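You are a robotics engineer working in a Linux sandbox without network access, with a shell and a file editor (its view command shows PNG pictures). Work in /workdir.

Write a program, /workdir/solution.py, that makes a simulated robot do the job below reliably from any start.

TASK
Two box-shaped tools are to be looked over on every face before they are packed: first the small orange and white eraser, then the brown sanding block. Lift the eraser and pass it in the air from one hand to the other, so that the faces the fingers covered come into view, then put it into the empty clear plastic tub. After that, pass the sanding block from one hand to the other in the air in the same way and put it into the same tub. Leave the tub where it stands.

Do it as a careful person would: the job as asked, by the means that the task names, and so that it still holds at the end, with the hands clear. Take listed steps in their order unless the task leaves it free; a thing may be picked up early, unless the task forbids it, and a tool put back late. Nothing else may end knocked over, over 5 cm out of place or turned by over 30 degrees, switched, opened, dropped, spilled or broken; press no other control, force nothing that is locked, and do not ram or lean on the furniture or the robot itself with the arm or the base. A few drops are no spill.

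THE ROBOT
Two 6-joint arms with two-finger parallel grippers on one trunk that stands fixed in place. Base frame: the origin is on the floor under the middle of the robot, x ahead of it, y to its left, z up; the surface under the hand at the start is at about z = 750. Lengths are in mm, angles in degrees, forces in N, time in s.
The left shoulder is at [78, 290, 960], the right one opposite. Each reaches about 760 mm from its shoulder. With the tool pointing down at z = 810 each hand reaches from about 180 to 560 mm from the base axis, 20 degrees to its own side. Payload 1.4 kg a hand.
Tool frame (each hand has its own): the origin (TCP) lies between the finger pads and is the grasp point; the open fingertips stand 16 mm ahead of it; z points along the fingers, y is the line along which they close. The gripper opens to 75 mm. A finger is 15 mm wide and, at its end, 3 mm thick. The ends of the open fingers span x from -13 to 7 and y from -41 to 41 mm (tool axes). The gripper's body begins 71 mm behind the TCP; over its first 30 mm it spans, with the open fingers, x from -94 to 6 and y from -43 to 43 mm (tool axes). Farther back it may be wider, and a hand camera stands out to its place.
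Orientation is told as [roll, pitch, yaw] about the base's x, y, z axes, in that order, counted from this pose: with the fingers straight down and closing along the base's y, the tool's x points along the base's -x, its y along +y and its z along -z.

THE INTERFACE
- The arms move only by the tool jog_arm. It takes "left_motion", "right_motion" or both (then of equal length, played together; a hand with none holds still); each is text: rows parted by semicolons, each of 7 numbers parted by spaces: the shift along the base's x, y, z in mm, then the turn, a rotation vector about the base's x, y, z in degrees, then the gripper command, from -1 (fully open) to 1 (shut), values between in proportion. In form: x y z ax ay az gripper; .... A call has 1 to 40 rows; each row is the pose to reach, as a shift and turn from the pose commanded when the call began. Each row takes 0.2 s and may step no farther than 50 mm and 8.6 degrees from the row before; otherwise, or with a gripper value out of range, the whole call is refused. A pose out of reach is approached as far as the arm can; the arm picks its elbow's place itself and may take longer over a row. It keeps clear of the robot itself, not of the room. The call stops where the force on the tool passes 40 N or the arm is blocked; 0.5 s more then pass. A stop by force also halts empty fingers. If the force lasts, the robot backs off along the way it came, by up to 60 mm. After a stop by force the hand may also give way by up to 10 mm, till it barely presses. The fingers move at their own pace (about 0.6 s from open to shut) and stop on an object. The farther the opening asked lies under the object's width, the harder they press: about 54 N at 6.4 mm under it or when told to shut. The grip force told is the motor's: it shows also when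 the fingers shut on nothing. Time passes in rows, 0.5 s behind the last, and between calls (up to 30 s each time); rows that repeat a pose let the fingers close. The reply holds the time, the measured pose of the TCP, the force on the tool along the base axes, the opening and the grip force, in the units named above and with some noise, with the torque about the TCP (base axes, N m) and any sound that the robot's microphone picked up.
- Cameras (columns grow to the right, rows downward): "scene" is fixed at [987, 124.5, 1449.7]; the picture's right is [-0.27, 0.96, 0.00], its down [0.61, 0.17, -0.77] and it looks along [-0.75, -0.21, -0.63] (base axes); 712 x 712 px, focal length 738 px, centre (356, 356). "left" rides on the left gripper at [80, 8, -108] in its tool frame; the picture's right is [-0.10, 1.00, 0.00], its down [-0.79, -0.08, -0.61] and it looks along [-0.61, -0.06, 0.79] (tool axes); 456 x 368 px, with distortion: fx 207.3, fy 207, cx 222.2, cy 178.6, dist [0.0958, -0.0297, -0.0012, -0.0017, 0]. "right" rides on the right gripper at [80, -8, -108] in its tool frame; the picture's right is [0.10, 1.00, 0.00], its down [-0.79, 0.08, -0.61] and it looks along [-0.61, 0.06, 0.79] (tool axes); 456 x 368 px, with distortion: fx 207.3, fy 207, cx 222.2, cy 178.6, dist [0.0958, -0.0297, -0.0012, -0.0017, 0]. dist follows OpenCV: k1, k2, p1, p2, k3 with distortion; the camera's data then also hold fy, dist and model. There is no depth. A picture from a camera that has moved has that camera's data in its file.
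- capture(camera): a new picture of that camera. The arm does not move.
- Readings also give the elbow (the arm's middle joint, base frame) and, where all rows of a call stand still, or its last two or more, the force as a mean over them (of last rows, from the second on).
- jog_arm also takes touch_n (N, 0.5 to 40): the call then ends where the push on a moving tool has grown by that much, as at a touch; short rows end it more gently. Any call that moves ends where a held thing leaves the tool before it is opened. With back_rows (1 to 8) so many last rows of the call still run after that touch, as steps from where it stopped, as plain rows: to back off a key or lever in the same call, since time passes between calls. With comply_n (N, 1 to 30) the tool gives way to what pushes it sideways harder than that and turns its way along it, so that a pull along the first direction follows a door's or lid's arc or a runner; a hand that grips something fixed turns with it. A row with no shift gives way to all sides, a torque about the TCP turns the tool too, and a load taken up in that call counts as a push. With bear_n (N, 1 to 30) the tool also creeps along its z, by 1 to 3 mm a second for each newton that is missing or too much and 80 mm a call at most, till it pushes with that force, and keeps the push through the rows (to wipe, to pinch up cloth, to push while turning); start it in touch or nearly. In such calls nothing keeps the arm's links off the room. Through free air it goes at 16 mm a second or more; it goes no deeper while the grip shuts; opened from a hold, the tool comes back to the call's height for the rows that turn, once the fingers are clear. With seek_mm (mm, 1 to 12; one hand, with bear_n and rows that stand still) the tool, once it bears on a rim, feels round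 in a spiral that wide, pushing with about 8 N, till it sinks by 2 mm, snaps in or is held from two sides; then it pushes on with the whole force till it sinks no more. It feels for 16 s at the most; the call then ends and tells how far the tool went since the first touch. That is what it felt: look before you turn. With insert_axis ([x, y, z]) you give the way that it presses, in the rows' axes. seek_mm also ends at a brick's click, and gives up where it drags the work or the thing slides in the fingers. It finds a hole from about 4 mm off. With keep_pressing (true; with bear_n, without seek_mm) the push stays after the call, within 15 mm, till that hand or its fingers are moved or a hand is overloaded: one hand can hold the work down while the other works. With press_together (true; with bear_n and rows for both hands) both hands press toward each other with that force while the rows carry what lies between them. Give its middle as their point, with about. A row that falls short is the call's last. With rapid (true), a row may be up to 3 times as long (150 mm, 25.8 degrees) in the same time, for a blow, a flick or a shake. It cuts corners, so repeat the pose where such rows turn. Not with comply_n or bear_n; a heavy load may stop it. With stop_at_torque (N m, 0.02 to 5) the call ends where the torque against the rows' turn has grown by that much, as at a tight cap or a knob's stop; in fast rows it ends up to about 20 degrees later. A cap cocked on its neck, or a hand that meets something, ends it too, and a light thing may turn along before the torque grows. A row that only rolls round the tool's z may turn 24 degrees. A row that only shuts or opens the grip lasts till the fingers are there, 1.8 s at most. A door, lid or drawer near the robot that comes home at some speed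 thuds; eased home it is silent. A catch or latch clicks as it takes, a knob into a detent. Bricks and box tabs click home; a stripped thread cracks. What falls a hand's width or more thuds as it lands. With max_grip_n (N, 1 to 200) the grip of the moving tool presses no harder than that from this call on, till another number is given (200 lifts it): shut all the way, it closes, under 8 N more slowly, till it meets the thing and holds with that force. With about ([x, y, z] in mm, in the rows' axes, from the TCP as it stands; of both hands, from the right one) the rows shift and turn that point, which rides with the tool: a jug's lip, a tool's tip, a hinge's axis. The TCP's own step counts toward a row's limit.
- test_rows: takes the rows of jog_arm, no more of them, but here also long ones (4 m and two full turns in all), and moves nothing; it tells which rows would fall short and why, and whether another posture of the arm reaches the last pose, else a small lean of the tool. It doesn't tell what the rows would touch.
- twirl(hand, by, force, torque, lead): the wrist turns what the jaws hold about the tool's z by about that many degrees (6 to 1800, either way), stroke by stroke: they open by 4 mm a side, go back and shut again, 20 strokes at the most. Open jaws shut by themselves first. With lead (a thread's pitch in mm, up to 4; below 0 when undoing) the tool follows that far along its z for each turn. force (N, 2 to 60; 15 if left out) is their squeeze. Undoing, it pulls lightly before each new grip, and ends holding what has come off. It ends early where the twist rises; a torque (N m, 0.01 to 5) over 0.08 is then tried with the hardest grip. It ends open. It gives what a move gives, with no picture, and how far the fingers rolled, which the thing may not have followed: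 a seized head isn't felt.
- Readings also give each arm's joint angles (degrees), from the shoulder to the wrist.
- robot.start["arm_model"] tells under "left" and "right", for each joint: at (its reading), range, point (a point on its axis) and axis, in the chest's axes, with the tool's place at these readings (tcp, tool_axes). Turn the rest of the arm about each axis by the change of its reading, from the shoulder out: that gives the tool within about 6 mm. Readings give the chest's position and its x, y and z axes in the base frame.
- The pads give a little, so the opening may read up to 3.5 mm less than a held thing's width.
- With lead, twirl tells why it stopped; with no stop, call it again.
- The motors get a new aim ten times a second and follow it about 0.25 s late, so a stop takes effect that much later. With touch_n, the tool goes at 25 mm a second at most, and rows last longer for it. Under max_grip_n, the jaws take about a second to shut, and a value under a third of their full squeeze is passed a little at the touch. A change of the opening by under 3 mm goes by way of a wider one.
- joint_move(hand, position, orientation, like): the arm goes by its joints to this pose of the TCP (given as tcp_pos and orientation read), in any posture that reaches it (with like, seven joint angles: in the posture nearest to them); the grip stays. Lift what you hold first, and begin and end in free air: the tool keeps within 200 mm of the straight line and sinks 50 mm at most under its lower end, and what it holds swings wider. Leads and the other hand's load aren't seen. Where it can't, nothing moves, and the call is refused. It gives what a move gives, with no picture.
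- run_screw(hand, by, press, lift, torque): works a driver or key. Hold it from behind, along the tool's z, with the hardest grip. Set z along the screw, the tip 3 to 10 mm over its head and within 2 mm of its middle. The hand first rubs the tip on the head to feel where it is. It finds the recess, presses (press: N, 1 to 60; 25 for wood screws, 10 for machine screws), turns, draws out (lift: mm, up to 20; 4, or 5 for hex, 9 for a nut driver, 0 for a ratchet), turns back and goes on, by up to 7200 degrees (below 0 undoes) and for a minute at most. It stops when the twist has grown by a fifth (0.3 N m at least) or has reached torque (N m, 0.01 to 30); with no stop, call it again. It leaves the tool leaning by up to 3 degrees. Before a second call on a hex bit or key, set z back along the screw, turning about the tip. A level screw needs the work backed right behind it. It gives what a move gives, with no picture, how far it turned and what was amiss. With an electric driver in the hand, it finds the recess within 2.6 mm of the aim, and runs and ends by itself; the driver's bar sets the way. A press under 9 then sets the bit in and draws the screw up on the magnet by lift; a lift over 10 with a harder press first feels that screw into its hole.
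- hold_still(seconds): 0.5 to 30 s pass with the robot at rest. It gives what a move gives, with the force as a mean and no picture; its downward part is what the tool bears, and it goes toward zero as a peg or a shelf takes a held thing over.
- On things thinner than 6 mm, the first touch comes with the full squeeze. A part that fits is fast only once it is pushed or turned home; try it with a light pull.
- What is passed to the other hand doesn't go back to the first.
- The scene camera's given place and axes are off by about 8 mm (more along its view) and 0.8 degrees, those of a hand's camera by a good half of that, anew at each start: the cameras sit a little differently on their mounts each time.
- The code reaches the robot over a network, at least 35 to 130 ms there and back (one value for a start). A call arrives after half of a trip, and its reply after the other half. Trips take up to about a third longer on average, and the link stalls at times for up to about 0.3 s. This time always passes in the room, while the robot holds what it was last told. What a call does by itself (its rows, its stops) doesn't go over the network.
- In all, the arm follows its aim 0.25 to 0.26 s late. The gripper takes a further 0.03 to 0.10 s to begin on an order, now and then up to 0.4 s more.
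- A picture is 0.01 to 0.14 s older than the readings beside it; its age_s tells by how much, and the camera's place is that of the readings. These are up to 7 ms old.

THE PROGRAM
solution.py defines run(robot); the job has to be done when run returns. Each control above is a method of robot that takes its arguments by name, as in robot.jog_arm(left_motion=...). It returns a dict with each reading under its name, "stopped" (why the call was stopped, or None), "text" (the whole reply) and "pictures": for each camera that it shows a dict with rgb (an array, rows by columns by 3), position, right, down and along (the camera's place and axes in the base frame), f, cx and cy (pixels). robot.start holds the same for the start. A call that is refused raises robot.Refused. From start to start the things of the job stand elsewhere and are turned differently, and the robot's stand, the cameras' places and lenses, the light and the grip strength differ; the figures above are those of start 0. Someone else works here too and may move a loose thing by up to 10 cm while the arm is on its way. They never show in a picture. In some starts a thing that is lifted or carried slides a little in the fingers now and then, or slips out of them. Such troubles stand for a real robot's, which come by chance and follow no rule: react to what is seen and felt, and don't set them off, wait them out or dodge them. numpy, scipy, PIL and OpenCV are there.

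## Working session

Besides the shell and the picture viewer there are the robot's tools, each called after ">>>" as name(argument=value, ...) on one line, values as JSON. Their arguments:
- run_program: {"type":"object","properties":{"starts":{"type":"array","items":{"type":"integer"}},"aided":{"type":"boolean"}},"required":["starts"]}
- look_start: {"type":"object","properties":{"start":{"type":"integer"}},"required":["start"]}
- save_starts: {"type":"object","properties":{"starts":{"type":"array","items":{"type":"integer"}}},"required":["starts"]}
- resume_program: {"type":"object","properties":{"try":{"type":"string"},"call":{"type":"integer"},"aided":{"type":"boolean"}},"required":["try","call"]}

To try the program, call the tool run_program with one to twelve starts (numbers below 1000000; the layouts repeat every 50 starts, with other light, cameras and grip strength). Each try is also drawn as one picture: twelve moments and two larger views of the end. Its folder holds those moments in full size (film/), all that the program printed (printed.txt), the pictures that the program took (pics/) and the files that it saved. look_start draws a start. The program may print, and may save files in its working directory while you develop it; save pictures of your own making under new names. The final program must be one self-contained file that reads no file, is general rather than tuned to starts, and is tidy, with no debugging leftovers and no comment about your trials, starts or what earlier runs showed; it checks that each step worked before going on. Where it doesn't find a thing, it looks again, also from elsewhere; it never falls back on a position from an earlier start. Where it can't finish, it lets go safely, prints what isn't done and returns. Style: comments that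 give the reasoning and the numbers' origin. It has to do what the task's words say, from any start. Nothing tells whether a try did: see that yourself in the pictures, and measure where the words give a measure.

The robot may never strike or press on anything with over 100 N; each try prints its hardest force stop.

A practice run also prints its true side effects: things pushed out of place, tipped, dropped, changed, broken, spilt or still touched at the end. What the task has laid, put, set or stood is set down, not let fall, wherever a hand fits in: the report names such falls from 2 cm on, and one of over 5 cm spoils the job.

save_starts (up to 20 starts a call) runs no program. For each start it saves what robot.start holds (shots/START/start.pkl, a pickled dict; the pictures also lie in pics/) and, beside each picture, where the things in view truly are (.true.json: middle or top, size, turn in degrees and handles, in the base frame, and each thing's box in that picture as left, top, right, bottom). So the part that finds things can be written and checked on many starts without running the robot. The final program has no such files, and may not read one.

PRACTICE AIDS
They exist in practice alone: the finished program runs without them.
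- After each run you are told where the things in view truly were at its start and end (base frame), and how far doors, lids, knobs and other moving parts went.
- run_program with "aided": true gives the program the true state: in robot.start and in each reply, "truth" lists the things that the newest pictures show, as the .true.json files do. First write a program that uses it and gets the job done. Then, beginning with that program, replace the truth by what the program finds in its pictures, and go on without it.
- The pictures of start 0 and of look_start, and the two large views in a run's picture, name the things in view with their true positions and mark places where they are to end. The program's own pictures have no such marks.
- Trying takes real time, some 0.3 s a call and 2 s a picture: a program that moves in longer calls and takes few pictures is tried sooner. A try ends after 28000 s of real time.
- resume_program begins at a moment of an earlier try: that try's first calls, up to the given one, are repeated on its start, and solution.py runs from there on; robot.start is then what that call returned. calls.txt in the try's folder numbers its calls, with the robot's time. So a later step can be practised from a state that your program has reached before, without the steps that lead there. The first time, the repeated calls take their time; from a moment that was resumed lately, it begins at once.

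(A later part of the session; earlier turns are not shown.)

```bash
cd /workdir; cat src/d_hand.py
```

```text
# ---------------------------------------------------------------- moving a hand

# How far each joint's command can change before friction lets the joint follow (either way
# from the middle), from the difference between commanded and read angles.
PLAY = np.array([0.2, 0.7, 0.35, 0.2, 0.3, 0.2]) * DEG
ROW_TURN, MOST_ROWS = 6.5 * DEG, 40   # under the interface's 8.6 degrees a row; its rows a call
ROW_STRAIN = 0.06                     # a third of the change at which a stretched arm begins to stray
BRISK, GENTLE = 35.0, 8.0             # mm a row: in free air, and close to things


def line(a, b):
    """Closely spaced poses on the straight way from a to b."""
    shift, turn = difference(a, b)
    share = np.linspace(0, 1, 10 + int(np.linalg.norm(shift) + np.linalg.norm(turn) / DEG))[:, None]
    return pose(rot(share * turn) @ a[:3, :3], a[:3, 3] + share * shift)


def camera_pose(picture):
    axes = np.column_stack([picture["right"], picture["down"], picture["along"]])
    return pose(true_axes(axes), picture["position"])


class Hand:
    """One arm with its gripper and camera.  All its poses are as the robot reads them."""

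    def __init__(self, robot, side, readings):
        self.robot, self.side, self.readings = robot, side, readings
        self.arm = Arm(robot.start, side)
        self.grip = -1.0
        self.slack = np.zeros(6)          # where each joint's command stands within its play
        self.box, self.held = None, None  # what it holds, and that box's pose in tool axes
        self.last_look = None             # the picture for which that pose holds
        self.way_out = None               # while it is among things: the pose to go back to
        picture = robot.start["pictures"][side]
        self.given_mount = inverse(self.tool) @ camera_pose(picture)
        quality, mount = fit_mount(picture, self.given_mount, side, self.opening)
        self.mount = mount if quality > SEEN else self.given_mount
        note(side, 'mount', quality) #dev

    @property
    def tool(self):
        axes = Rotation.from_euler("xyz", self.readings[self.side + "_orientation"], degrees=True)
        return pose(axes.as_matrix() @ DOWN, self.readings[self.side + "_tcp_pos"])

    @property
    def opening(self):
        return self.readings[self.side + "_opening"]

    def jog(self, rows):
        text = ";".join(" ".join("%.2f" % value for value in (*row, self.grip)) for row in rows)
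        try:
            self.readings.update(self.robot.jog_arm(**{self.side + "_motion": text}))
        except self.robot.Refused as refusal:
            raise Trouble("a move of the %s hand was refused: %s" % (self.side, refusal))
        if self.readings["stopped"]:
            self.slack = np.zeros(6)
            raise Trouble("the %s hand was stopped: %s" % (self.side, self.readings["stopped"]))

    def set_opening(self, opening):
        grip = 1 - 2 * opening / FULL_OPENING
        if grip != self.grip:
            self.grip = grip
            self.jog(np.zeros((2, 6)))

    def grips(self, box, held):
        """Whether the shut fingers stand on the box, sitting so; the pads give by up to 3.5 mm."""
        width = np.abs(held[1, :3]).round() @ box.size
        return self.grip == 1 and width - 5 < self.opening < width + 3

    def take(self, box, at):
        """Shut the fingers on a box that is seen at this pose."""
        held, opening = centred(inverse(self.tool) @ at), self.opening
        self.set_opening(0)
        note('closed', self.side, self.opening, held[:3, 3]) #dev
        if not self.grips(box, held):
            self.set_opening(opening)
            raise Trouble("the %s hand did not get the %s" % (self.side, box.name))
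        self.box, self.held, self.last_look = box, held, None
        self.look()

    def holds(self):
        """Whether the box that the hand took is still in it."""
        if self.box and not self.grips(self.box, self.held):
            self.box = None
        return self.box is not None

    def let_go(self, opening):
        self.box = None
        self.set_opening(opening)

    def follow(self, path, pace):
        """Run along closely spaced poses, the first of which is where the hand is."""
        shifts = np.linalg.norm(np.diff(path[:, :3, 3], axis=0), axis=1)
        turns = np.linalg.norm(rotvec(inverse(path[:-1]) @ path[1:]), axis=1)
        strains = np.abs(np.diff(self.arm.strain(self.arm.joints(path)), axis=0)).max(1)
        effort = np.append(0, np.cumsum(np.max([shifts / pace, turns / ROW_TURN, strains / ROW_STRAIN], 0)))
        marks = np.linspace(0, effort[-1], 2 + int(effort[-1]))[1:-1]
        poses = path[[0, *np.searchsorted(effort, marks), -1]]
        before = self.arm.joints(self.tool)
        for first in range(0, len(poses) - 1, MOST_ROWS):
            rows = [difference(poses[first], p) for p in poses[first + 1:first + 1 + MOST_ROWS]]
            self.jog([(*shift, *turn / DEG) for shift, turn in rows])
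        # A joint that moved was dragged along, so its command leads by the whole play.
        asked = self.arm.joints(path[-1]) - self.arm.joints(path[0])
        moved = self.arm.joints(self.tool) - before
        self.slack = np.where(np.abs(moved) > 0.25 * PLAY, np.sign(moved) * PLAY,
                              np.clip(self.slack + asked - moved, -PLAY, PLAY))

    def go(self, goal, pace=GENTLE, within=2.0, tries=3):
        """Go straight to a pose, and correct till the reading is within so many mm and degrees.

        Returns False if the hand stays behind, as when it rests on something."""
        if self.arm.margin(goal) < -3:
            raise Trouble("the %s hand cannot reach where it should go" % self.side)
        wanted, in_vain = self.arm.joints(goal), np.zeros(3)
        for _ in range(tries):
            start = self.tool
            if apart(start, goal) < within:
                break
            # Each joint is told to go beyond by the play that it has to take up.
            error = wanted - self.arm.joints(start)
            beyond = np.where(np.abs(error) > 0.05 * DEG, np.sign(error) * PLAY - self.slack, 0)
            self.follow(line(start, self.arm.tool(wanted + beyond)), pace)
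            note('    go', apart(start, goal), apart(self.tool, goal)) #dev
            way, made = (difference(start, end)[0] for end in (goal, self.tool))
            in_vain = in_vain + way if made @ way < 0.3 * way @ way else np.zeros(3)
            # Friction swallows less than this; more would only press harder, so it is taken back.
            if np.linalg.norm(in_vain) > 11:
                self.follow(line(self.tool, nudged(self.tool, -in_vain)), pace)
                note('    STALL', in_vain) #dev
                return False
        return True

    def travel(self, goal):
        """Go a long way by turning all joints evenly, raised wherever that would lead too low."""
        if apart(self.tool, goal) < 15:
            return
        start, end = self.arm.joints(self.tool), self.arm.joints(goal)
        joints = np.linspace(start, end, 10 + int(4 * np.abs(end - start).max() / DEG))
        points, height = gripper_points(FULL_OPENING, 30), TRAVEL_Z
        if self.box:
            # A load that slides may swing down by half its length, so the way arches by that.
            points = np.vstack([points, carry(self.held, self.box.corners)])
            places = self.arm.tool(joints)[:, :2, 3]
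            from_ends = np.linalg.norm(places[:, None] - places[[0, -1]], axis=-1).min(1)
            height = height + np.minimum(from_ends / 2, self.box.size[0] / 2)
        for _ in range(2):
            lowest = carry(self.arm.tool(joints), points)[..., 2].min(1)
            joints = self.arm.raised(joints, np.maximum(height - lowest, 0))
        path = self.arm.tool(joints)
        self.follow(np.concatenate([line(self.tool, path[0]), path, line(path[-1], goal)]), BRISK)
        note(self.side, 'travel off', *difference(self.tool, goal), 'margin', self.arm.margin(path).min()) #dev
        if apart(self.tool, goal) > 40:
            raise Trouble("the %s hand did not get to where it was sent" % self.side)

    def withdraw(self):
        """Go back out from among things."""
        if self.way_out is not None:
            self.follow(line(self.tool, self.way_out), 2 * GENTLE)
            self.way_out = None

    def park(self):
        """Out to the side, clear of the other arm and of the scene camera's view; a load stays over the table."""
        x, pitch = (420, 20 * DEG) if self.box else (300, 0)
        self.travel(pose(rot(-pitch * Y) @ DOWN, (x, 460 * SIDE[self.side], 980)))

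    def look(self, aloft=False):
        """A new picture from the hand's camera, with the hand's own parts and its load masked."""
        picture = self.robot.capture(camera=self.side)["pictures"][self.side]
        tool = camera_pose(picture) @ inverse(self.given_mount)
        view = View(picture, tool @ self.mount)
        view.pivot, view.aloft = tool[:3, 3], aloft or self.box is not None
        view.hidden = view.cover([carry(tool, piece) for piece in gripper_pieces(self.opening)], 3)
        view.picture = picture #dev
        if self.box:
            self.check_load(view, tool)
            view.hidden |= view.cover([carry(tool @ self.held, self.box.corners)], 4)
        return view

    def inspect_load(self):
        """Learn how the box sits now, before a plan is made for it."""
        with contextlib.suppress(Misfit):
            self.look()

    def check_load(self, view, tool):
        """Make sure that the box is still held, and that it sits as it did."""
        box, before = self.box, self.held
        if not self.holds():
            raise Trouble("the %s hand has lost the %s" % (self.side, box.name))
        self.last_look = self.last_look or view
        if self.last_look is view or looks_the_same(view, self.last_look, box, tool @ before):
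            show(view, 'same', box, tool @ self.held, 1, extra=(tool, before)) #dev
            return
        self.last_look = view
        quality, self.held = refit_held(view, tool, box, before)
        show(view, 'load', box, tool @ self.held, quality, extra=(tool, before)) #dev
        note('load', self.side, quality, self.held[:3, 3], rotvec(self.held @ lengthwise(self.held)) / DEG, 'op', self.opening) #dev
        if apart(before, self.held) > 5:
            raise Misfit("the %s has shifted in the %s hand" % (box.name, self.side))


class Watch:
    """A thing at rest as one hand's camera sees it, while that hand closes in on it.

    The hand's errors of reading go into the pose that it sees, so they cancel when the hand is
    steered by that pose.  Goals are tool poses in the thing's own axes."""

    def __init__(self, hand, model, at, in_front=None):
        self.hand, self.model, self.at, self.in_front = hand, model, at, in_front
        self.first_axes = at[:3, :3]
        self.up = upper_side(at)[1] @ at[:3, :3] if in_front is None else None

    def look(self, least=SEEN):
        # One picture tells a box's turn only roughly; tied to the first look's, it cannot creep.
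        prior = near(pose(self.first_axes, self.at[:3, 3]), 5, 2 * DEG)
        view = self.hand.look(aloft=self.in_front is not None)
        quality, at = track(view, self.model, self.at, prior, 8, self.in_front)
        show(view, 'watch', self.model, at, quality, self.in_front, extra=(self.at, self.first_axes)) #dev
        note('watch', self.model.name, quality, difference(self.at, at)[0], difference(self.at, at)[1] / DEG) #dev
        if quality < least:
            raise Trouble("the %s is not where the %s hand last saw it" % (self.model.name, self.hand.side))
        if quality > SEEN:
            self.at = at

    def advance(self, goal, **options):
        """Move to a goal.  A standing thing that seems tilted shows by how much the hand's own tilt
        is misread; the shift is turned back by that, so that the hand goes truly down and not askew."""
        shift, turn = difference(self.hand.tool, self.at @ goal)
        if self.up is not None:
            shift = rot(turn_onto(self.at[:3, :3] @ self.up, Z)) @ shift
        return self.hand.go(nudged(self.hand.tool, shift, turn), **options)

    def steer(self, goal, looks, within=3.0, least=SEEN):
        """Move and look in turn till the hand is seen to be at the goal, within so many mm and degrees."""
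        free = self.advance(goal)
        for _ in range(looks):
            self.look(least)
            note('  steer', difference(self.hand.tool, self.at @ goal)[0], difference(self.hand.tool, self.at @ goal)[1] / DEG) #dev
            # A hand that rests on something only a little short of its goal is there.
            if apart(self.hand.tool, self.at @ goal) < (within if free else 2 * within):
                return
            if not free:
                raise Trouble("the %s hand is held up on its way to the %s" % (self.hand.side, self.model.name))
            free = self.advance(goal)

    def way_out(self, way):
        """The pose above the hand's present one, along a way that is given in the thing's axes."""
        level = rot(turn_onto(self.at[:3, :3] @ self.up, Z)) @ self.at[:3, :3]
        return nudged(self.hand.tool, HOVER * level @ way)
```

```bash
cd /workdir; cat src/e_job.py; cat build.sh; cat dev/spy.py
```

```text
# ---------------------------------------------------------------- the job

ATTEMPTS = 20                         # for each box; a slide, a slip or a moved thing costs one
# Where a hand looks down from if the scene camera misses something: x, and y on its own side.
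# Together these pictures cover what the arms can reach.
LOOKOUTS = ((340, 330), (440, 330), (440, 110), (340, 110))


def levelled(view, model, at, floor=TABLE_Z):
    """A fitted pose set level and moved along the line of sight till the thing is on the floor."""
    index, up = upper_side(at)
    height = floor + (0 if model is TUB else model.size[index] / 2)
    return pose(rot(turn_onto(up, Z)) @ at[:3, :3], view.on_level(view.pixels(at[:3, 3]), height))


def same_way_round(tub, before):
    """The tub looks the same after half a turn; this is the one of its two poses that is nearer before."""
    return tub if tub[:3, 0] @ before[:3, 0] > 0 else tub @ turned(Z, np.pi)


def bottom(box, at):
    return carry(at, box.corners)[:, 2].min()


class Job:
    def __init__(self, robot):
        self.robot, self.readings = robot, dict(robot.start)
        self.hands = {side: Hand(robot, side, self.readings) for side in SIDE}
        self.things = {}                  # where the tub and the boxes that are still to be fetched lie
        self.stale = True                 # whether they have to be found anew
        self.owner = {}                   # the hand that last held each box
        self.passed = set()               # the boxes that have gone from hand to hand
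        self.released = set()             # those that were let go in the tub
        self.packed = {}                  # those that were then seen there, with their poses in the tub's axes
        self.misses = []                  # where a hand, looking from close by, did not find the present box
        self.intent = None                # the placing in view of which the present box is passed

    def partner(self, hand):
        return self.hands[OTHER[hand.side]]

    # ------------------------------------------------------------ looking

    def views(self):
        """Pictures of the table: the scene camera's and, as long as more are wanted, the free hands'."""
        for hand in self.hands.values():
            hand.park()
        picture = self.robot.capture(camera="scene")["pictures"]["scene"]
        view = View(picture, camera_pose(picture))
        view.picture = picture #dev
        yield view
        for hand in self.hands.values():
            if not hand.box:
                hand.set_opening(FULL_OPENING)
                for x, y in LOOKOUTS:
                    hand.travel(pose(DOWN, (x, y * SIDE[hand.side], TRAVEL_Z + 40)))
                    yield hand.look()
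                hand.park()

    def survey(self, wanted):
        """Find the wanted things anew, and on the way any other box that the hands must keep clear of."""
        held = [hand.box for hand in self.hands.values()]
        models = [model for model in (TUB, BLOCK, ERASER) if model not in held and model not in self.packed]
        best, things = dict.fromkeys(models, FAIR), {}
        # What has twice turned out not to be the box is a look-alike.
        ruled_out = [a for a, b in itertools.combinations(self.misses, 2) if np.linalg.norm(a - b) < 25]
        for view in self.views():
            if view.pivot is None:
                board = find_board(view, shifted(650, 0, TABLE_Z), 150, 700)
                note('board', None if board is None else board[:3, 3]) #dev
                things.update({} if board is None else {BOARD: board})
            for model in (model for model in models if best[model] < SURE):
                quality, at = find_tub(view) if model is TUB else find_box(view, model, ruled_out)
                show(view, 'survey', model, at, quality) #dev
                note('survey', model.name, quality, None if at is None else (levelled(view, model, at)[:3, 3], upper_side(at)[0])) #dev
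                if quality > best[model]:
                    best[model], things[model] = quality, levelled(view, model, at)
                    if model is ERASER and BLOCK in things:
                        # Seen against the block's top, it must have fallen onto the block.
                        on_top = levelled(view, model, at, 2 * things[BLOCK][2, 3] - TABLE_Z)
                        if room_among(on_top[None, :3, 3], {BLOCK: things[BLOCK]}, False) < on_top[2, 3] - bottom(model, on_top) + 1:
                            things[model] = on_top
            if all(best[model] >= SURE for model in wanted):
                break
        for model in wanted:
            if model not in things:
                self.misses = []
                raise Trouble("the %s was not found" % model.name)
        things[TUB] = same_way_round(things[TUB], self.things.get(TUB, things[TUB]))
        self.things, self.stale = things, False

    def in_tub_things(self, tub):
        return {TUB: tub, **{box: tub @ at for box, at in self.packed.items()}}

    # ------------------------------------------------------------ the steps

    def choose_grasp(self, box, others):
        """The hand that gets at a box best; a box that has slipped goes back to the same hand if it can."""
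        plans = [(hand, Grasp(hand.arm, box, self.things[box], others)) for hand in self.hands.values()]
        note('grasps', [(h.side, round(g.cost, 1), round(g.spare), round(g.room)) for h, g in plans]) #dev
        plans = [(hand, grasp) for hand, grasp in plans if grasp.possible]
        return min(plans, key=lambda plan: (plan[0] is not self.owner.get(box), plan[1].cost), default=None)

    def others(self, box):
        """What a hand must keep clear of at a box: all but the box itself and what it lies on."""
        level = bottom(box, self.things[box])
        things = {**self.things, **self.in_tub_things(self.things[TUB])}
        return {model: at for model, at in things.items()
                if model in (TUB, BOARD) or (model is not box and at[2, 3] > level)}

    def pick(self, box, hand, grasp):
        """Take a lying box and lift it."""
        at, others = self.things[box], grasp.others
        self.partner(hand).park()
        hand.set_opening(grasp.opening)
        hand.travel(at @ pose(place=HOVER * grasp.way) @ grasp.tool)

        view = hand.look()
        quality, seen = refind_box(view, box, at, bottom(box, at))
        show(view, 'hover', box, seen, quality, extra=at) #dev
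        note('hover', quality, difference(at, seen)[0], difference(at, seen)[1] / DEG) #dev
        if quality < SEEN:
            self.misses.append(at[:2, 3])
            raise Trouble("the %s is not where it was seen" % box.name)
        # The things near by seem to be off as the box does; tub and board are looked at if they show.
        error = seen @ squaring(seen, at[:3, :3]) @ inverse(at)
        others = {model: error @ p for model, p in others.items()}
        if BOARD in others:
            board = find_board(view, others[BOARD] @ shifted(y=at[1, 3]), 40, 200)
            note('nearboard', None if board is None else (inverse(others[BOARD]) @ board)[:3, 3]) #dev
            others[BOARD] = others[BOARD] if board is None else board
        if grasp.room < 3 * ROOM:
            quality, tub = track(view, TUB, others[TUB], near(others[TUB], 8, 4 * DEG), 15)
            show(view, 'neartub', TUB, tub, quality) #dev
            note('neartub', quality, difference(others[TUB], tub)[0]) #dev
            if quality > SURE:
                others[TUB] = tub
        grasp = Grasp(hand.arm, box, seen, others, hand.tool)
        note('grasp', hand.side, grasp.cost, grasp.spare, grasp.room, grasp.choice[1:3] / DEG, grasp.choice[3:]) #dev
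        if not grasp.possible:
            raise Trouble("the %s hand cannot get at the %s" % (hand.side, box.name))
        above, entry = (pose(place=rise * grasp.way) @ grasp.tool for rise in (HOVER, grasp.depth + 10))
        hand.set_opening(grasp.opening)
        hand.travel(seen @ above)

        watch = Watch(hand, box, seen)
        hand.way_out = hand.tool
        if grasp.room < 2 * ROOM:
            watch.steer(pose(place=80 * grasp.way) @ grasp.tool, 2)
        watch.steer(entry, 3)
        watch.steer(grasp.tool, 2)
        hand.take(box, watch.at)
        if hand is not self.owner.get(box):
            self.passed.discard(box)
        self.released.discard(box)
        self.owner[box], self.misses = hand, []
        del self.things[box]
        hand.way_out = watch.way_out(grasp.way)
        hand.withdraw()

    def pass_over(self, box, giver):
        """Hold a box out in the air and have the other hand take it."""
        taker = self.partner(giver)
        giver.inspect_load()
        passing = Passing(giver, taker, box, self.intent.pitch)
        note('passing', passing.cost, passing.spare, passing.room, passing.choice, 'pitch', self.intent.pitch / DEG, inverse(passing.grip)[:3, 3]) #dev
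        if not passing.possible:
            self.put_aside(giver)
            raise Misfit("the %s could not be passed as it was held" % box.name)
        taker.park()
        giver.travel(passing.tool)
        giver.look()
        taker.set_opening(passing.opening)
        offered = giver.tool @ giver.held
        in_front = [carry(inverse(giver.held), piece) for piece in gripper_pieces(giver.opening)]

        def sight(at, backs):
            """Where the taker sees the box, from the first of these distances that shows it well."""
            for back in backs:
                taker.travel(at @ passing.grip @ shifted(z=-back))
                view = taker.look(aloft=True)
                quality, found = find_offered(view, box, pose(offered[:3, :3], at[:3, 3]), in_front)
                show(view, 'pass', box, found, quality, in_front, extra=pose(offered[:3, :3], at[:3, 3])) #dev
                note('pass', back, quality, difference(at, found)[0], difference(offered, found)[1] / DEG) #dev
                if quality > SEEN:
                    return found
            raise Trouble("the %s hand does not see the %s" % (taker.side, box.name))

        seen = sight(sight(offered, passing.FAR), (passing.STAND_OFF, passing.STAND_OFF + 20))
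        watch = Watch(taker, box, seen, in_front)
        taker.way_out = taker.tool
        watch.steer(passing.grip @ shifted(z=-min(passing.size[2], 38) - 10), 3)
        # Between four fingers little of the box shows, so a poor last look is not held against it.
        watch.steer(passing.grip, 1, least=SEEN / 2)
        self.robot.capture(camera="scene") #dev
        taker.take(box, watch.at)
        taker.way_out = None
        giver.way_out = giver.tool @ shifted(z=-passing.RETREAT)
        self.owner[box] = taker
        self.passed.add(box)
        giver.let_go(passing.release)
        giver.withdraw()

    def plan_placing(self, hand, tub, now=None):
        """A place on the tub's floor or, where what lies there leaves none, on top of that."""
        reserved = self.intent.reserved if hand.box is ERASER else None
        placing = Placing(hand.arm, hand.box, tub, self.in_tub_things(tub), hand.held, now, reserved)
        if placing.room < ROOM / 2 and self.packed:
            top = max(carry(at, box.corners)[:, 2].max() for box, at in self.packed.items())
            on_top = Placing(hand.arm, hand.box, tub, {TUB: tub}, hand.held, now, floor=top)
            placing = min(placing, on_top, key=lambda plan: plan.cost)
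        note('placing', placing.cost, placing.spare, placing.room, placing.choice[:2], placing.choice[2:6] / DEG, placing.choice[6], 'floor', placing.floor) #dev
        if not placing.possible:
            box = hand.box
            self.put_aside(hand)
            raise Misfit("the %s did not fit into the tub as it was held" % box.name)
        return placing

    def set_down(self, box, hand):
        """Stand a box in the tub, let go, and see that it stays there."""
        self.partner(hand).park()
        hand.inspect_load()
        tub = self.things[TUB]
        placing = self.plan_placing(hand, tub)

        def over(rise):
            return pose(place=rise * placing.way) @ placing.thing @ inverse(hand.held)

        hand.travel(tub @ over(HOVER))
        view = hand.look()
        quality, seen = best_of([find_tub(view), track(view, TUB, tub, resting(view, tub, TABLE_Z), 30)])
        show(view, 'tub', TUB, seen, quality, extra=tub) #dev
        note('tub', quality, difference(tub, seen)[0], difference(tub, same_way_round(seen, tub))[1] / DEG) #dev
        if quality < FAIR:
            raise Trouble("the tub is not where it was seen")
        seen = same_way_round(seen, tub)
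        placing = self.plan_placing(hand, seen, hand.tool)
        hand.travel(seen @ over(HOVER))

        watch = Watch(hand, TUB, seen)
        hand.way_out = hand.tool
        watch.steer(over(TUB.HEIGHT - placing.floor + 20), 3, within=4)
        watch.steer(over(25), 1)
        # The arm is so soft that aiming 3 mm into the floor only makes sure of a light touch.
        watch.advance(over(-3), tries=1)
        hand.way_out = watch.way_out(placing.way)
        hand.let_go(placing.opening)
        self.released.add(box)
        hand.withdraw()

        view = hand.look()
        quality, tub = track(view, TUB, watch.at, near(watch.at, 8, 3 * DEG), 15)
        guess = tub @ placing.thing
        found, at = refind_box(view, box, guess, bottom(box, guess))
        show(view, 'after', box, at, found, extra=guess) #dev
        note('after', quality, found, (inverse(tub) @ at)[:3, 3], placing.thing[:3, 3], upper_side(at)[0]) #dev
        if min(quality, found) < SEEN or not in_tub(tub, at):
            raise Trouble("the %s is not seen where it was set down" % box.name)
        self.packed[box] = inverse(tub) @ at

    def put_aside(self, hand):
        """Set what a hand holds on a free spot of the table, in the middle of that arm's reach."""
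        site = shifted(480, 230 * SIDE[hand.side], TABLE_Z)
        placing = Placing(hand.arm, hand.box, site, self.things, hand.held, floor=0, along=(-30, 30), across=(-140, 140))
        note('aside', placing.cost, placing.spare, placing.room, placing.choice[:2], placing.choice[2:6] / DEG) #dev
        above, down = (site @ pose(place=rise * placing.way) @ placing.thing @ inverse(hand.held) for rise in (HOVER, -5))
        self.partner(hand).park()
        hand.travel(above)
        hand.way_out = hand.tool
        hand.go(down, tries=1)
        self.things[hand.box] = site @ placing.thing
        hand.let_go(placing.opening)
        hand.withdraw()

    # ------------------------------------------------------------ trying till it is done

    def attempt(self, box):
        """Go on with a box from wherever it now is."""
        holding = any(hand.holds() for hand in self.hands.values())
        if self.stale or not (holding or box in self.things):
            self.survey([TUB] if holding else [TUB, box])
        tub = self.things[TUB]
        if not holding:
            plan = self.choose_grasp(box, self.others(box))
            # One that slipped into the tub is taken up and set down properly, if a hand fits in.
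            if box in self.passed and in_tub(tub, self.things[box]) and (
                    box in self.released or not plan or plan[0] is not self.owner[box]):
                self.packed[box] = inverse(tub) @ self.things[box]
                return
            if not plan:
                raise Trouble("no hand can get at the %s" % box.name)
            arms = (self.partner(plan[0]).arm, plan[0].arm)
            self.intent = (shared_placing(arms, tub) if box is ERASER
                           else Placing(arms[0], box, tub, self.in_tub_things(tub)))
            self.pick(box, *plan)
        if box not in self.passed:
            self.pass_over(box, self.owner[box])
        self.set_down(box, self.owner[box])

    def back_off(self):
        """After a trouble: let things come to rest and bring the hands out into free air."""
        self.readings.update(self.robot.hold_still(seconds=1))
        for hand in self.hands.values():
            if not hand.holds() and hand.grip == 1:
                hand.let_go(min(hand.opening + 20, FULL_OPENING))
            hand.withdraw()

    def deliver(self, box):
        """Whether the box could be passed and packed."""
        self.stale = True
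        for tried in range(ATTEMPTS):
            try:
                if tried:
                    self.back_off()
                self.attempt(box)
                return True
            except Trouble as trouble:
                print("%s%s." % (str(trouble)[0].upper(), str(trouble)[1:]))
                note('TROUBLE', trouble) #dev
                self.stale |= not isinstance(trouble, Misfit)
        return False

    def finish(self):
        """Put down whatever is still held and take both hands away."""
        for _ in range(3):
            try:
                self.back_off()
                for hand in self.hands.values():
                    if hand.holds():
                        self.put_aside(hand)
                for hand in self.hands.values():
                    hand.park()
                return
            except Trouble as trouble:
                print("While clearing away, %s." % trouble)


def run(robot):
    job = Job(robot)
    for box in (ERASER, BLOCK):
        if not job.deliver(box):
            break
    job.finish()
    for box in (ERASER, BLOCK):
        if box in job.packed:
            print("Done: the %s was passed from hand to hand and is in the tub." % box.name)
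        else:
            print("Not done: the %s is not %s the tub." % (box.name, "in" if box in job.passed else "passed and not in"))
#!/bin/bash
# build.sh [extra files]: joins the sources into solution.py
cd /workdir; cat src/[a-y]_*.py "$@" > solution.py; python3 -c "import ast;ast.parse(open('/workdir/solution.py').read())"


# ---- development only
import pickle as _pickle, traceback as _tb, time as _time
LOG = []
class _Spy:
    def __init__(s, robot): s._r = robot; s.start = robot.start; s.Refused = robot.Refused; LOG.append(('start', {}, robot.start))
    def __getattr__(s, name):
        def call(**k):
            r = getattr(s._r, name)(**k); LOG.append((name, k, r)); return r
        return call
NOTES = []
def note(*a):
    with np.printoptions(precision=1, suppress=True, linewidth=200):
        NOTES.append('[%d] ' % (len(LOG) - 1) + ' '.join('%.2f' % x if isinstance(x, (float, np.floating)) else str(x) for x in a))
def keep(tag, **k): LOG.append((tag, k, {}))
_run = run
def run(robot):
    try: _run(_Spy(robot))
    except Exception: print(_tb.format_exc())
    finally:
        _pickle.dump(LOG, open('log.pkl', 'wb')); open('notes.txt', 'w').write('\n'.join(NOTES) + '\n')
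SHOWN = []
def show(view, tag, model, at, quality, in_front=None, extra=None):
    im = cv2.resize((255 * (view.picture['rgb'][..., ::-1] / 255.) ** 0.7).astype(np.uint8), None, fx=2, fy=2, interpolation=cv2.INTER_CUBIC)
    if at is not None:
        t = Traced(view, model, at, in_front)
        if len(t.points):
            for p, k, st in zip(t.pixels, t.kind, t.edges(view, 1.5)[1]):
                cv2.circle(im, tuple(np.rint(p * 2 + .5).astype(int)), 1, (255, 255, 0) if k == CREASE else (0, 255, 0) if st > .5 else (0, 0, 255), -1)
    cv2.putText(im, '%d %s %s %.2f' % (len(LOG) - 1, tag, model.name, quality), (8, 28), 0, 0.9, (0, 255, 255), 2)
    cv2.imwrite('v%03d_%03d_%s.jpg' % (len(SHOWN), len(LOG) - 1, tag), im); SHOWN.append(1)
    keep_fit.append((len(LOG) - 1, tag, model.name, at, quality, in_front, view.camera, view.pivot, np.packbits(view.hidden), extra))
keep_fit = []
_run2 = run
def run(robot):
    try: _run2(robot)
    finally: _pickle.dump(keep_fit, open('fits.pkl', 'wb'))
```

```bash
cd /workdir; ./build.sh dev/spy.py; wc -l solution.py; ls runs | tail -8
```

```text
1713 solution.py
015_start25
015_start4
016_start23
016_start25
016_start28
016_start3
016_start37
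016_start6
```

>>> run_program(starts=[6,25,37,7,10,17], aided=true)

```text
start 6: the program ran to its end; ended at 315 s after 166 calls; force stops 0; side effects: none; picture: runs/017_start6/film.png
truly, at the start (base frame, mm): eraser middle [547.0, -214.0, 756.0], turned 44.0 degrees; scrap tub middle [449.0, -70.0, 785.0], turned 96.0 degrees; sanding block middle [377.0, 220.0, 765.0], turned -14.0 degrees
truly, at the end (base frame, mm): eraser middle [470.0, -8.0, 765.0], turned 97.0 degrees; scrap tub middle [450.0, -54.0, 785.0], turned 92.0 degrees; sanding block middle [436.0, -51.0, 785.0], turned 105.0 degrees; wooden box lid middle [700.0, -526.0, 819.0], turned to -0.0 degrees (shut 0.0, open 100.0)
truly, parts that move: wooden box lid turns from 0 (shut) to 100 (open) degrees: -0 at the start, -0 to -0 on the way, -0 at the end
The eraser could not be passed as it was held.
The eraser has shifted in the right hand.
The eraser has shifted in the left hand.
The eraser has shifted in the left hand.
The sanding block is not where the left hand last saw it.
Done: the eraser was passed from hand to hand and is in the tub.
Done: the sanding block was passed from hand to hand and is in the tub.

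start 25: the program ran to its end; ended at 264 s after 147 calls; force stops 0; side effects: none; picture: runs/017_start25/film.png
truly, at the start (base frame, mm): eraser middle [530.0, -163.0, 756.0], turned 168.0 degrees; scrap tub middle [583.0, 46.0, 785.0], turned 120.0 degrees; sanding block middle [528.0, 335.0, 765.0], turned 39.0 degrees
truly, at the end (base frame, mm): eraser middle [544.0, 76.0, 765.0], turned -74.0 degrees; scrap tub middle [583.0, 46.0, 785.0], turned 120.0 degrees; sanding block middle [595.0, 42.0, 785.0], turned -73.0 degrees
truly, parts that move: wooden box lid turns from 0 (shut) to 100 (open) degrees: -0 at the start, -0 to -0 on the way, -0 at the end
The sanding block did not fit into the tub as it was held.
The sanding block is not seen where it was set down.
Done: the eraser was passed from hand to hand and is in the tub.
Done: the sanding block was passed from hand to hand and is in the tub.

start 37: the program ran to its end; ended at 296 s after 161 calls; force stops 0; side effects: none; picture: runs/017_start37/film.png
truly, at the start (base frame, mm): eraser middle [638.0, -321.0, 756.0], turned -134.0 degrees; scrap tub middle [476.0, -42.0, 785.0], turned -118.0 degrees; sanding block middle [479.0, 166.0, 765.0], turned -178.0 degrees
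truly, at the end (base frame, mm): eraser middle [495.0, -62.0, 765.0], turned -131.0 degrees; scrap tub middle [476.0, -42.0, 785.0], turned -118.0 degrees; sanding block middle [466.0, -45.0, 785.0], turned 64.0 degrees; pot of red poster paint middle [450.0, 660.0, 771.0], turned 90.0 degrees; pot of green poster paint middle [450.0, 750.0, 771.0], turned 90.0 degrees; flat paint brush middle [525.0, 740.0, 755.0], turned 92.0 degrees; unpainted foam flower head middle [619.0, 661.0, 759.0], turned 104.0 degrees
truly, parts that move: wooden box lid turns from 0 (shut) to 100 (open) degrees: -0 at the start, -0 to -0 on the way, -0 at the end
The eraser could not be passed as it was held.
Done: the eraser was passed from hand to hand and is in the tub.
Done: the sanding block was passed from hand to hand and is in the tub.

start 7: the program ran to its end; ended at 459 s after 200 calls; force stops 0; side effects: none; picture: runs/017_start7/film.png
truly, at the start (base frame, mm): eraser middle [477.0, -78.0, 756.0], turned 2.0 degrees; scrap tub middle [490.0, 84.0, 785.0], turned 64.0 degrees; sanding block middle [408.0, 300.0, 765.0], turned 132.0 degrees; foam offcut middle [729.0, 301.0, 819.0], turned 96.0 degrees
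truly, at the end (base frame, mm): eraser middle [501.0, 56.0, 765.0], turned -133.0 degrees; scrap tub middle [488.0, 83.0, 785.0], turned 65.0 degrees; sanding block middle [466.0, 76.0, 785.0], turned 50.0 degrees
truly, parts that move: wooden box lid turns from 0 (shut) to 100 (open) degrees: -0 at the start, -0 to -0 on the way, -0 at the end
The eraser has shifted in the left hand.
The tub is not where it was seen.
The tub is not where it was seen.
The left hand was stopped: stopped in row 15 (left hand): the arm was blocked; the commanded pose is now the measured one.
The tub is not where it was seen.
The eraser did not fit into the tub as it was held.
The left hand did not get to where it was sent.
Done: the eraser was passed from hand to hand and is in the tub.
Done: the sanding block was passed from hand to hand and is in the tub.

start 10: the program ran to its end; ended at 318 s after 178 calls; force stops 0; side effects: none; picture: runs/017_start10/film.png
truly, at the start (base frame, mm): eraser middle [460.0, -233.0, 756.0], turned -178.0 degrees; scrap tub middle [547.0, -27.0, 785.0], turned -111.0 degrees; sanding block middle [523.0, 321.0, 765.0], turned -12.0 degrees
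truly, at the end (base frame, mm): eraser middle [553.0, -58.0, 765.0], turned -124.0 degrees; scrap tub middle [538.0, -32.0, 785.0], turned -113.0 degrees; sanding block middle [519.0, -40.0, 785.0], turned -124.0 degrees
truly, parts that move: wooden box lid turns from 0 (shut) to 100 (open) degrees: -0 at the start, -0 to -0 on the way, -0 at the end
The eraser has shifted in the left hand.
The tub is not where the left hand last saw it.
The left hand was stopped: stopped in row 8 (left hand): the held thing left the tool; the commanded pose is now the measured one.
The tub is not where it was seen.
The sanding block has shifted in the right hand.
The tub is not where it was seen.
Done: the eraser was passed from hand to hand and is in the tub.
Done: the sanding block was passed from hand to hand and is in the tub.

start 17: the program ran to its end; ended at 628 s after 240 calls; force stops 0; side effects: none; picture: runs/017_start17/film.png
truly, at the start (base frame, mm): eraser middle [405.0, -273.0, 756.0], turned 158.0 degrees; scrap tub middle [482.0, 134.0, 785.0], turned 1.0 degrees; sanding block middle [465.0, 294.0, 765.0], turned -125.0 degrees
truly, at the end (base frame, mm): eraser middle [442.0, -250.0, 756.0], turned -69.0 degrees; scrap tub middle [482.0, 134.0, 785.0], turned 1.0 degrees; sanding block middle [465.0, 294.0, 765.0], turned -125.0 degrees; wooden box lid middle [700.0, -476.0, 819.0], turned to -0.0 degrees (shut 0.0, open 100.0); foam offcut middle [679.0, 301.0, 819.0], turned 96.0 degrees; foam sheet offcut middle [674.0, 531.0, 766.0], turned 102.0 degrees; foam offcut middle [692.0, 367.0, 786.0], turned 65.0 degrees; wooden box middle [700.0, -476.0, 781.0], turned 85.0 degrees
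truly, parts that move: wooden box lid turns from 0 (shut) to 100 (open) degrees: -0 at the start, -0 to -0 on the way, -0 at the end
The left hand does not see the eraser.
The left hand does not see the eraser.
The left hand does not see the eraser.
The left hand does not see the eraser.
The left hand does not see the eraser.
The left hand does not see the eraser.
The left hand does not see the eraser.
The left hand does not see the eraser.
The left hand does not see the eraser.
The left hand does not see the eraser.
The left hand does not see the eraser.
The left hand does not see the eraser.
The left hand does not see the eraser.
The left hand does not see the eraser.
The left hand does not see the eraser.
The left hand does not see the eraser.
The left hand does not see the eraser.
The left hand does not see the eraser.
The left hand does not see the eraser.
The left hand does not see the eraser.
Not done: the eraser is not passed and not in the tub.
Not done: the sanding block is not passed and not in the tub.
```

```bash
cd /workdir; head -60 runs/017_start17/notes.txt | grep -v '    go'; cat dev/vw.py
```

```text
[0] left mount 0.80
[0] right mount 0.83
[1] left travel off [ 0.2  0.2 -1.6] [-0. -0. -0.] margin 4.95
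[2] right travel off [ 1.6 -2.2  0.4] [ 0. -0.  0.] margin 5.95
[3] board [578.   0. 750.]
[3] survey tub 0.95 (array([470.7, 138.1, 750. ]), 2)
[3] survey sanding block 0.58 (array([455.4, 300.2, 765. ]), 2)
[3] survey eraser 1.00 (array([ 397.8, -267.1,  756. ]), 2)
[3] grasps [('left', np.float64(1144.2), -19, 176), ('right', np.float64(0.0), 30, 73)]
[5] right travel off [ 1.7  1.9 -3.9] [-0.  0. -0.] margin 11.35
[6] hover 1.00 [14.2 -8.  -3.3] [-0.6 -2.7  4. ]
[6] nearboard [   2.  -267.1    0. ]
[6] grasp right 0.02 31.33 73.75 [ 0.1 -0. ] [1. 0.]
[8] watch eraser 1.00 [-6.5  0.3  1. ] [ 0.4  0.8 -0.2]
[8]   steer [-2.2  0.9  2.1] [0.8 0.2 0.3]
[10] watch eraser 1.00 [-0.4 -0.1  1.1] [-1.   0.6  0. ]
[10]   steer [-1.   1.6  1.9] [-1.1  0.7  0.1]
[13] watch eraser 1.00 [-1.2  0.5 -1.4] [ 0.8 -0.5 -0.3]
[13]   steer [ 0.1 -0.1 -1.7] [ 0.4 -0.8 -0.4]
[14] closed right 21.40 [17.8  0.  10.9]
[17] load right 0.99 [18.1 -0.  11.4] [0.  0.8 0. ] op 21.40
[17] passing 45.98 16.28 12.82 [-0.5 -7.9 30.3 -0.  -0.2  0.3] pitch -6.78 [13.3  0.   7.2]
[18] right travel off [ -5.2  -0.1 -10.3] [ 0.  0. -0.] margin 27.64
[19] load right 0.91 [17.7 -0.  12. ] [ 0.  -0.1  0. ] op 21.40
[21] left travel off [ 3.7 -0.9  2. ] [-0.  0. -0.] margin 10.60
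[22] pass 120.00 0.22 [ 90.9 -14.8 -50.5] [  1.8  -4.7 -15.1]
[23] left travel off [-2.6  3.6 -1.2] [0. 0. 0.] margin 3.33
[24] pass 160.00 0.03 [-50.9 -83.7  -9.6] [-4.1  6.9  1.6]
[24] TROUBLE the left hand does not see the eraser
[26] left travel off [-2.2 -0.5  2.7] [ 0. -0. -0.] margin 3.61
[27] right travel off [0.1 2.  9.2] [-0. -0.  0.] margin 27.35
[28] board [578.   0. 750.]
[28] survey tub 0.95 (array([470.7, 138.1, 750. ]), 2)
[28] survey sanding block 1.00 (array([453.9, 296.6, 765. ]), 2)
[29] load right 0.96 [17.9 -0.  11.9] [-0.   0.9  0. ] op 21.40
[29] passing 46.45 16.12 12.60 [ -2.9 -10.7  28.7  -0.   -0.1   0.3] pitch -6.78 [13.3  0.   7.2]
[30] right travel off [  2.7  -0.1 -13.3] [0. 0. 0.] margin 27.28
[31] load right 0.98 [17.7 -0.  11.9] [ 0.  -0.1  0. ] op 21.40
[32] left travel off [ 4.4 -2.5 -2.5] [-0. -0.  0.] margin 10.84
[33] pass 120.00 0.08 [-61.1 -36.5  24.9] [ 1.7 17.3 -4.5]
[34] left travel off [-1.6  2.6  1.6] [ 0. -0.  0.] margin 1.56
[35] pass 160.00 0.17 [-55.6 -80.5 -46.7] [-3.9  1.6 -6.8]
[35] TROUBLE the left hand does not see the eraser
[37] left travel off [-2.5 -0.8  1.1] [ 0. -0. -0.] margin 1.77
[38] right travel off [-1.7 -2.6 12.7] [-0. -0.  0.] margin 27.35
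[39] board [578.   0. 750.]
[39] survey tub 0.95 (array([470.7, 138.1, 750. ]), 2)
[39] survey sanding block 1.00 (array([453.9, 296.6, 765. ]), 2)
[40] load right 0.94 [18.  -0.  11.9] [-0.   1.2  0. ] op 21.40
[40] passing 46.80 16.05 13.45 [-11.4 -10.1  27.3  -0.   -0.1   0.3] pitch -6.78 [14.3  0.   7.1]
[41] right travel off [ -1.9  -0.1 -12.7] [0. 0. 0.] margin 26.99
[42] load right 0.98 [17.7 -0.  12.2] [0.  0.4 0. ] op 21.40
[43] left travel off [ 2.6 -1.9 -1.4] [-0. -0.  0.] margin 10.37
[44] pass 120.00 0.08 [ 96.9 -12.7 -34.4] [ 4.7  2.3 -5.8]
[45] left travel off [-0.   3.1 -1.3] [ 0. -0.  0.] margin 1.51
[46] pass 160.00 0.08 [ -52.3 -100.7  -28.2] [ -0.8  -0.4 -10.4]
import sys,glob,cv2,numpy as np,re
# vw.py run from to [cols] [scale]: montage of the annotated views between these call numbers
d='/workdir/runs/'+sys.argv[1]; a,b=int(sys.argv[2]),int(sys.argv[3]); cols=int(sys.argv[4]) if len(sys.argv)>4 else 4; sc=float(sys.argv[5]) if len(sys.argv)>5 else .5
tags=sys.argv[6].split(',') if len(sys.argv)>6 else None
fs=[f for f in sorted(glob.glob(d+'/v*.jpg')) if a<=int(f.split('_')[-2])<=b and (not tags or f.split('_')[-1][:-4] in tags)]
ims=[cv2.resize(cv2.imread(f),(int(912*sc),int(736*sc)),interpolation=cv2.INTER_AREA) for f in fs]
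while len(ims)%cols: ims.append(ims[0]*0)
cv2.imwrite('/workdir/dev/a.jpg',np.vstack([np.hstack(ims[i:i+cols]) for i in range(0,len(ims),cols)]))
```

```bash
cd /workdir; grep -v '    go' runs/017_start7/notes.txt | cut -c1-220 | head -120
```

```text
[0] left mount 0.86
[0] right mount 0.88
[1] left travel off [-0.9 -0.8 -4.5] [-0.  0. -0.] margin 4.87
[2] right travel off [ 1.4  0.4 -2. ] [0. 0. 0.] margin 5.87
[3] board [622.   0. 750.]
[3] survey tub 0.86 (array([472.1,  81. , 750. ]), 2)
[3] survey sanding block 1.00 (array([386.1, 298. , 765. ]), 2)
[3] survey eraser 1.00 (array([459.6, -81.4, 756. ]), 2)
[3] grasps [('left', np.float64(17.2), 18, 22), ('right', np.float64(1.7), 26, 15)]
[5] right travel off [ 1.  -1.5 -1.7] [-0. -0. -0.] margin 11.31
[6] hover 1.00 [16.   0.4  3.3] [-1.4  2.8  7.7]
[6] nearboard [  2.  -81.4   0. ]
[6] neartub 0.89 [ 4.2 -0.8 -0.2]
[6] grasp right 3.71 26.28 15.56 [-14.6  -0.2] [1. 0.]
[8] watch eraser 1.00 [ 0.2 -1.9  2.1] [-0.2  0.8  0.1]
[8]   steer [-0.1 -0.8  1.3] [-0.2  0.8  0.2]
[11] watch eraser 1.00 [ 0.5  0.7 -0.6] [-0.  -0.1  0.3]
[11]   steer [-3.  -1.4 -0.7] [-0.  -0.1  0. ]
[14] watch eraser 1.00 [-0.3  0.5  0.7] [ 0.  -0.2 -0.1]
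[14]   steer [-0.   0.5 -0.2] [ 0.1 -0.1 -0.2]
[18] watch eraser 1.00 [ 1.  -1.2 -0.1] [ 0.1 -0.4 -0. ]
[18]   steer [0.6 0.3 1.9] [ 0.1 -0.7  0.1]
[19] closed right 20.90 [19.  0.  4.]
[22] load right 1.00 [19.5 -0.   3.9] [ 0.  13.9  0. ] op 20.90
[22] passing 89.78 11.21 8.49 [-12.1   9.7  47.6  -0.2  -0.2   0.3] pitch -15.93 [23.1  0.   3.1]
[23] right travel off [ -1.6  -0.7 -17.6] [-0.  0.  0.] margin 23.88
[24] load right 1.00 [18.1  0.   7.2] [ 0.  12.7 -0. ] op 20.90
[26] left travel off [ 2.  -0.4  3.9] [-0.  0. -0.] margin 8.54
[27] pass 120.00 1.00 [-10.8  -3.6   4.1] [ 4.  -4.6 -2. ]
[28] left travel off [-2.9 -0.   1. ] [ 0. -0.  0.] margin 9.98
[29] pass 75.00 1.00 [-1.1  1.7  1.7] [ 2.5 -4.4 -4.4]
[32] watch eraser 1.00 [-0.2  2.7  0.3] [-0.3  0.1 -0.1]
[32]   steer [ 0.5  2.3 -1. ] [-0.5  0.1 -0.2]
[34] watch eraser 1.00 [-0.6 -1.7 -2. ] [ 0.7  0.3 -0.4]
[34]   steer [ 0.4 -1.1 -1.1] [ 0.8  0.5 -0.3]
[36] closed left 10.50 [23.  0.  5.]
[40] right travel off [ 1.8  2.1 -2.9] [-0. -0.  0.] margin 11.37
[41] load left 0.93 [23.2 -0.   9.7] [ 0.  12.4 -0. ] op 10.40
[41] placing 7.98 25.24 11.59 [-18.6 -26.6] [172.9   1.   -2.3  -9.7] 0.60 floor 4.00
[42] left travel off [0.1 0.3 2. ] [ 0. -0. -0.] margin 20.22
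[43] load left 0.82 [23.2 -0.   9.7] [ 0.  12.4 -0. ] op 10.40
[43] tub 0.99 [23.9 -6.6  0.6] [-1.2 -0.2 -5.5]
[43] placing 10.15 20.08 11.59 [-18.2 -26.6] [172.9 -14.7  -2.1  -9.7] 0.13 floor 4.00
[44] left travel off [-2.1 -2.1 -0.4] [-0.  0. -0.] margin 20.08
[46] load left 0.84 [23.2 -0.   9.7] [ 0.  12.4 -0. ] op 10.40
[46] watch tub 0.98 [ 0.4  0.3 -0.5] [ 0.2 -0.2  0.1]
[46]   steer [ 1.4  0.7 -1.2] [ 0.1 -0.1  0.1]
[48] load left 0.70 [ 19.6   0.  -24.1] [   0. -101.   -0.] op 10.40
[48] TROUBLE the eraser has shifted in the left hand
[51] load left 0.83 [ 19.6   0.  -24.1] [   0. -101.   -0.] op 10.40
[51] placing 218.86 11.63 6.84 [  4.5 -21.3] [163.3 -13.  -24.1   2.8] 0.00 floor 4.00
[53] left travel off [ -4.1   0.2 -13.7] [ 0. -0.  0.] margin 11.64
[54] load left 0.74 [ 19.6   0.  -24.1] [   0. -101.   -0.] op 10.40
[54] tub 0.69 [ 9.2  6.1 -0.6] [ 2.3  3.4 -1.8]
[54] TROUBLE the tub is not where it was seen
[57] left travel off [-2.5 -0.1  6.3] [-0. -0.  0.] margin 11.94
[58] board [622.   0. 750.]
[58] survey tub 0.85 (array([472.1,  80.9, 750. ]), 2)
[58] survey sanding block 1.00 (array([386.2, 298. , 765. ]), 2)
[59] load left 0.64 [ 19.6   0.  -24.1] [   0. -101.   -0.] op 10.40
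[59] placing 218.16 11.61 7.71 [  5.6 -19.7] [164.2  11.2 -23.9   1.9] 0.01 floor 4.00
[61] left travel off [  1.9  -0.3 -15. ] [ 0.  0. -0.] margin 10.16
[62] load left 0.75 [ 19.6   0.  -24.1] [   0. -101.   -0.] op 10.40
[62] tub 0.66 [ 7.8  5.7 -0.9] [ 2.3  3.4 -1.5]
[62] TROUBLE the tub is not where it was seen
[65] left travel off [ 0.5 -0.2 14.2] [-0. -0.  0.] margin 7.74
[66] board [622.   0. 750.]
[66] survey tub 0.86 (array([471.6,  79. , 750. ]), 2)
[66] survey sanding block 1.00 (array([386.3, 298. , 765. ]), 2)
[67] load left 0.75 [ 19.6   0.  -24.1] [   0. -101.   -0.] op 10.40
[67] placing 255.34 12.55 7.26 [-38.1 -19.6] [ 14.6   3.4 -25.2  -2.2] 0.00 floor 4.00
[69] left travel off [-1.2 -0.7 -6. ] [-0.  0. -0.] margin 12.59
[70] load left 0.74 [ 19.6   0.  -24.1] [   0. -101.   -0.] op 10.40
[70] tub 0.78 [ 222.5 -114.6    4. ] [ 1.6 -4.5 26.8]
[70] placing 3214.44 -32.59 0.20 [-23.9 -13.5] [ 37.6  -2.2 -26.   18.9] 0.01 floor 4.00
[70] aside 78.35 12.01 77.73 [ 25.7 139.6] [111.3  -2.6 -23.   -0.9]
[71] left travel off [2.7 3.6 0.2] [ 0. -0.  0.] margin 3.82
[72] TROUBLE the left hand was stopped: stopped in row 15 (left hand): the arm was blocked; the commanded pose is now the measured one
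[76] left travel off [-1.4  0.6 -2.7] [ 0. -0. -0.] margin 0.05
[77] board [622.   0. 750.]
[77] survey tub 0.87 (array([471. ,  79.3, 750. ]), 2)
[77] survey sanding block 1.00 (array([386.3, 298. , 765. ]), 2)
[78] load left 0.81 [ 19.6   0.  -24.1] [   0. -101.   -0.] op 10.40
[78] placing 256.48 12.85 7.13 [-38.3 -19.6] [ 14.5  -1.4 -25.7  -2. ] 0.07 floor 4.00
[80] left travel off [-0.2 -1.1 -6.9] [-0.  0.  0.] margin 12.85
[81] load left 0.73 [ 19.6   0.  -24.1] [   0. -101.   -0.] op 10.40
[81] tub 0.70 [ 225.8 -145.3   -0.6] [ 2.1 -3.9 27.2]
[81] TROUBLE the tub is not where it was seen
[84] left travel off [-2.2  1.9 10. ] [ 0. -0.  0.] margin 14.55
[85] board [622.   0. 750.]
[85] survey tub 0.87 (array([470.9,  79.4, 750. ]), 2)
[85] survey sanding block 1.00 (array([386.2, 298. , 765. ]), 2)
[86] load left 0.80 [ 19.6   0.  -24.1] [   0. -101.   -0.] op 10.40
[86] placing 255.91 12.66 6.97 [-38.5 -19.8] [ 14.4  -7.  -25.4  -2.5] 0.04 floor 4.00
[88] left travel off [ 2.5 -2.3 -9.2] [-0.  0.  0.] margin 12.66
[89] load left 0.76 [ 17.6   0.  -21. ] [   0.  -100.2   -0. ] op 10.40
[89] tub 0.75 [ 223.1 -110.4    6.6] [-2.5 -4.  23.7]
[89] placing 3256.49 -33.05 -1.46 [-26.9 -16.5] [ 39.2 -10.6 -25.9  21.9] 0.15 floor 4.00
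[89] aside 79.31 11.81 68.63 [ 29.9 127.7] [121.1  -4.6 -23.2   4.2]
[90] left travel off [3.6 2.3 2.2] [ 0. -0.  0.] margin 3.36
[93] TROUBLE the eraser did not fit into the tub as it was held
[94] grasps [('left', np.float64(7.5), 21, 52), ('right', np.float64(5231.8), -57, 21)]
[97] left travel off [25.7  5.1 46.1] [ 0.1  0.1 -0.1] margin 12.57
[97] TROUBLE the left hand did not get to where it was sent
[99] left travel off [-0.9 -1.3  1.3] [-0. -0.  0.] margin 11.37
[100] board [622.   0. 750.]
[100] survey tub 0.87 (array([470.2,  79.8, 750. ]), 2)
[100] survey sanding block 1.00 (array([386.1, 298.1, 765. ]), 2)
[100] survey eraser 0.97 (array([555.3, 319. , 761. ]), 1)
[100] grasps [('left', np.float64(3.7), 25, 19), ('right', np.float64(7178.5), -69, 11)]
[101] left travel off [ 2.4 -0.2 -5.1] [ 0.  0. -0.] margin 11.06
[102] hover 1.00 [22.9  0.2  3.1] [ 3.3  1.1 -5.7]
[102] nearboard [ -8. 319.   0.]
[102] neartub 0.96 [ 0.  -5.3  5.6]
[102] grasp left 7.10 23.45 22.00 [-12.7  -9. ] [1. 0.]
[103] left travel off [-1.2  1.  -0.3] [ 0. -0.  0.] margin 23.45
[105] watch eraser 1.00 [ 1.4  1.8 -1.9] [-0.5 -1.4 -0.5]
[105]   steer [-0.2  3.5 -2.6] [-0.7 -1.3 -0.2]
[109] watch eraser 1.00 [ 0.  -0.4  0.3] [-0.1  0.1 -0.1]
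[109]   steer [ 1.5 -0.4  2.7] [-0.3 -0.1 -0. ]
```

```bash
cd /workdir/dev; python3 vw.py 017_start17 17 46 3 0.6 pass,load
```

```text
(no output)
```

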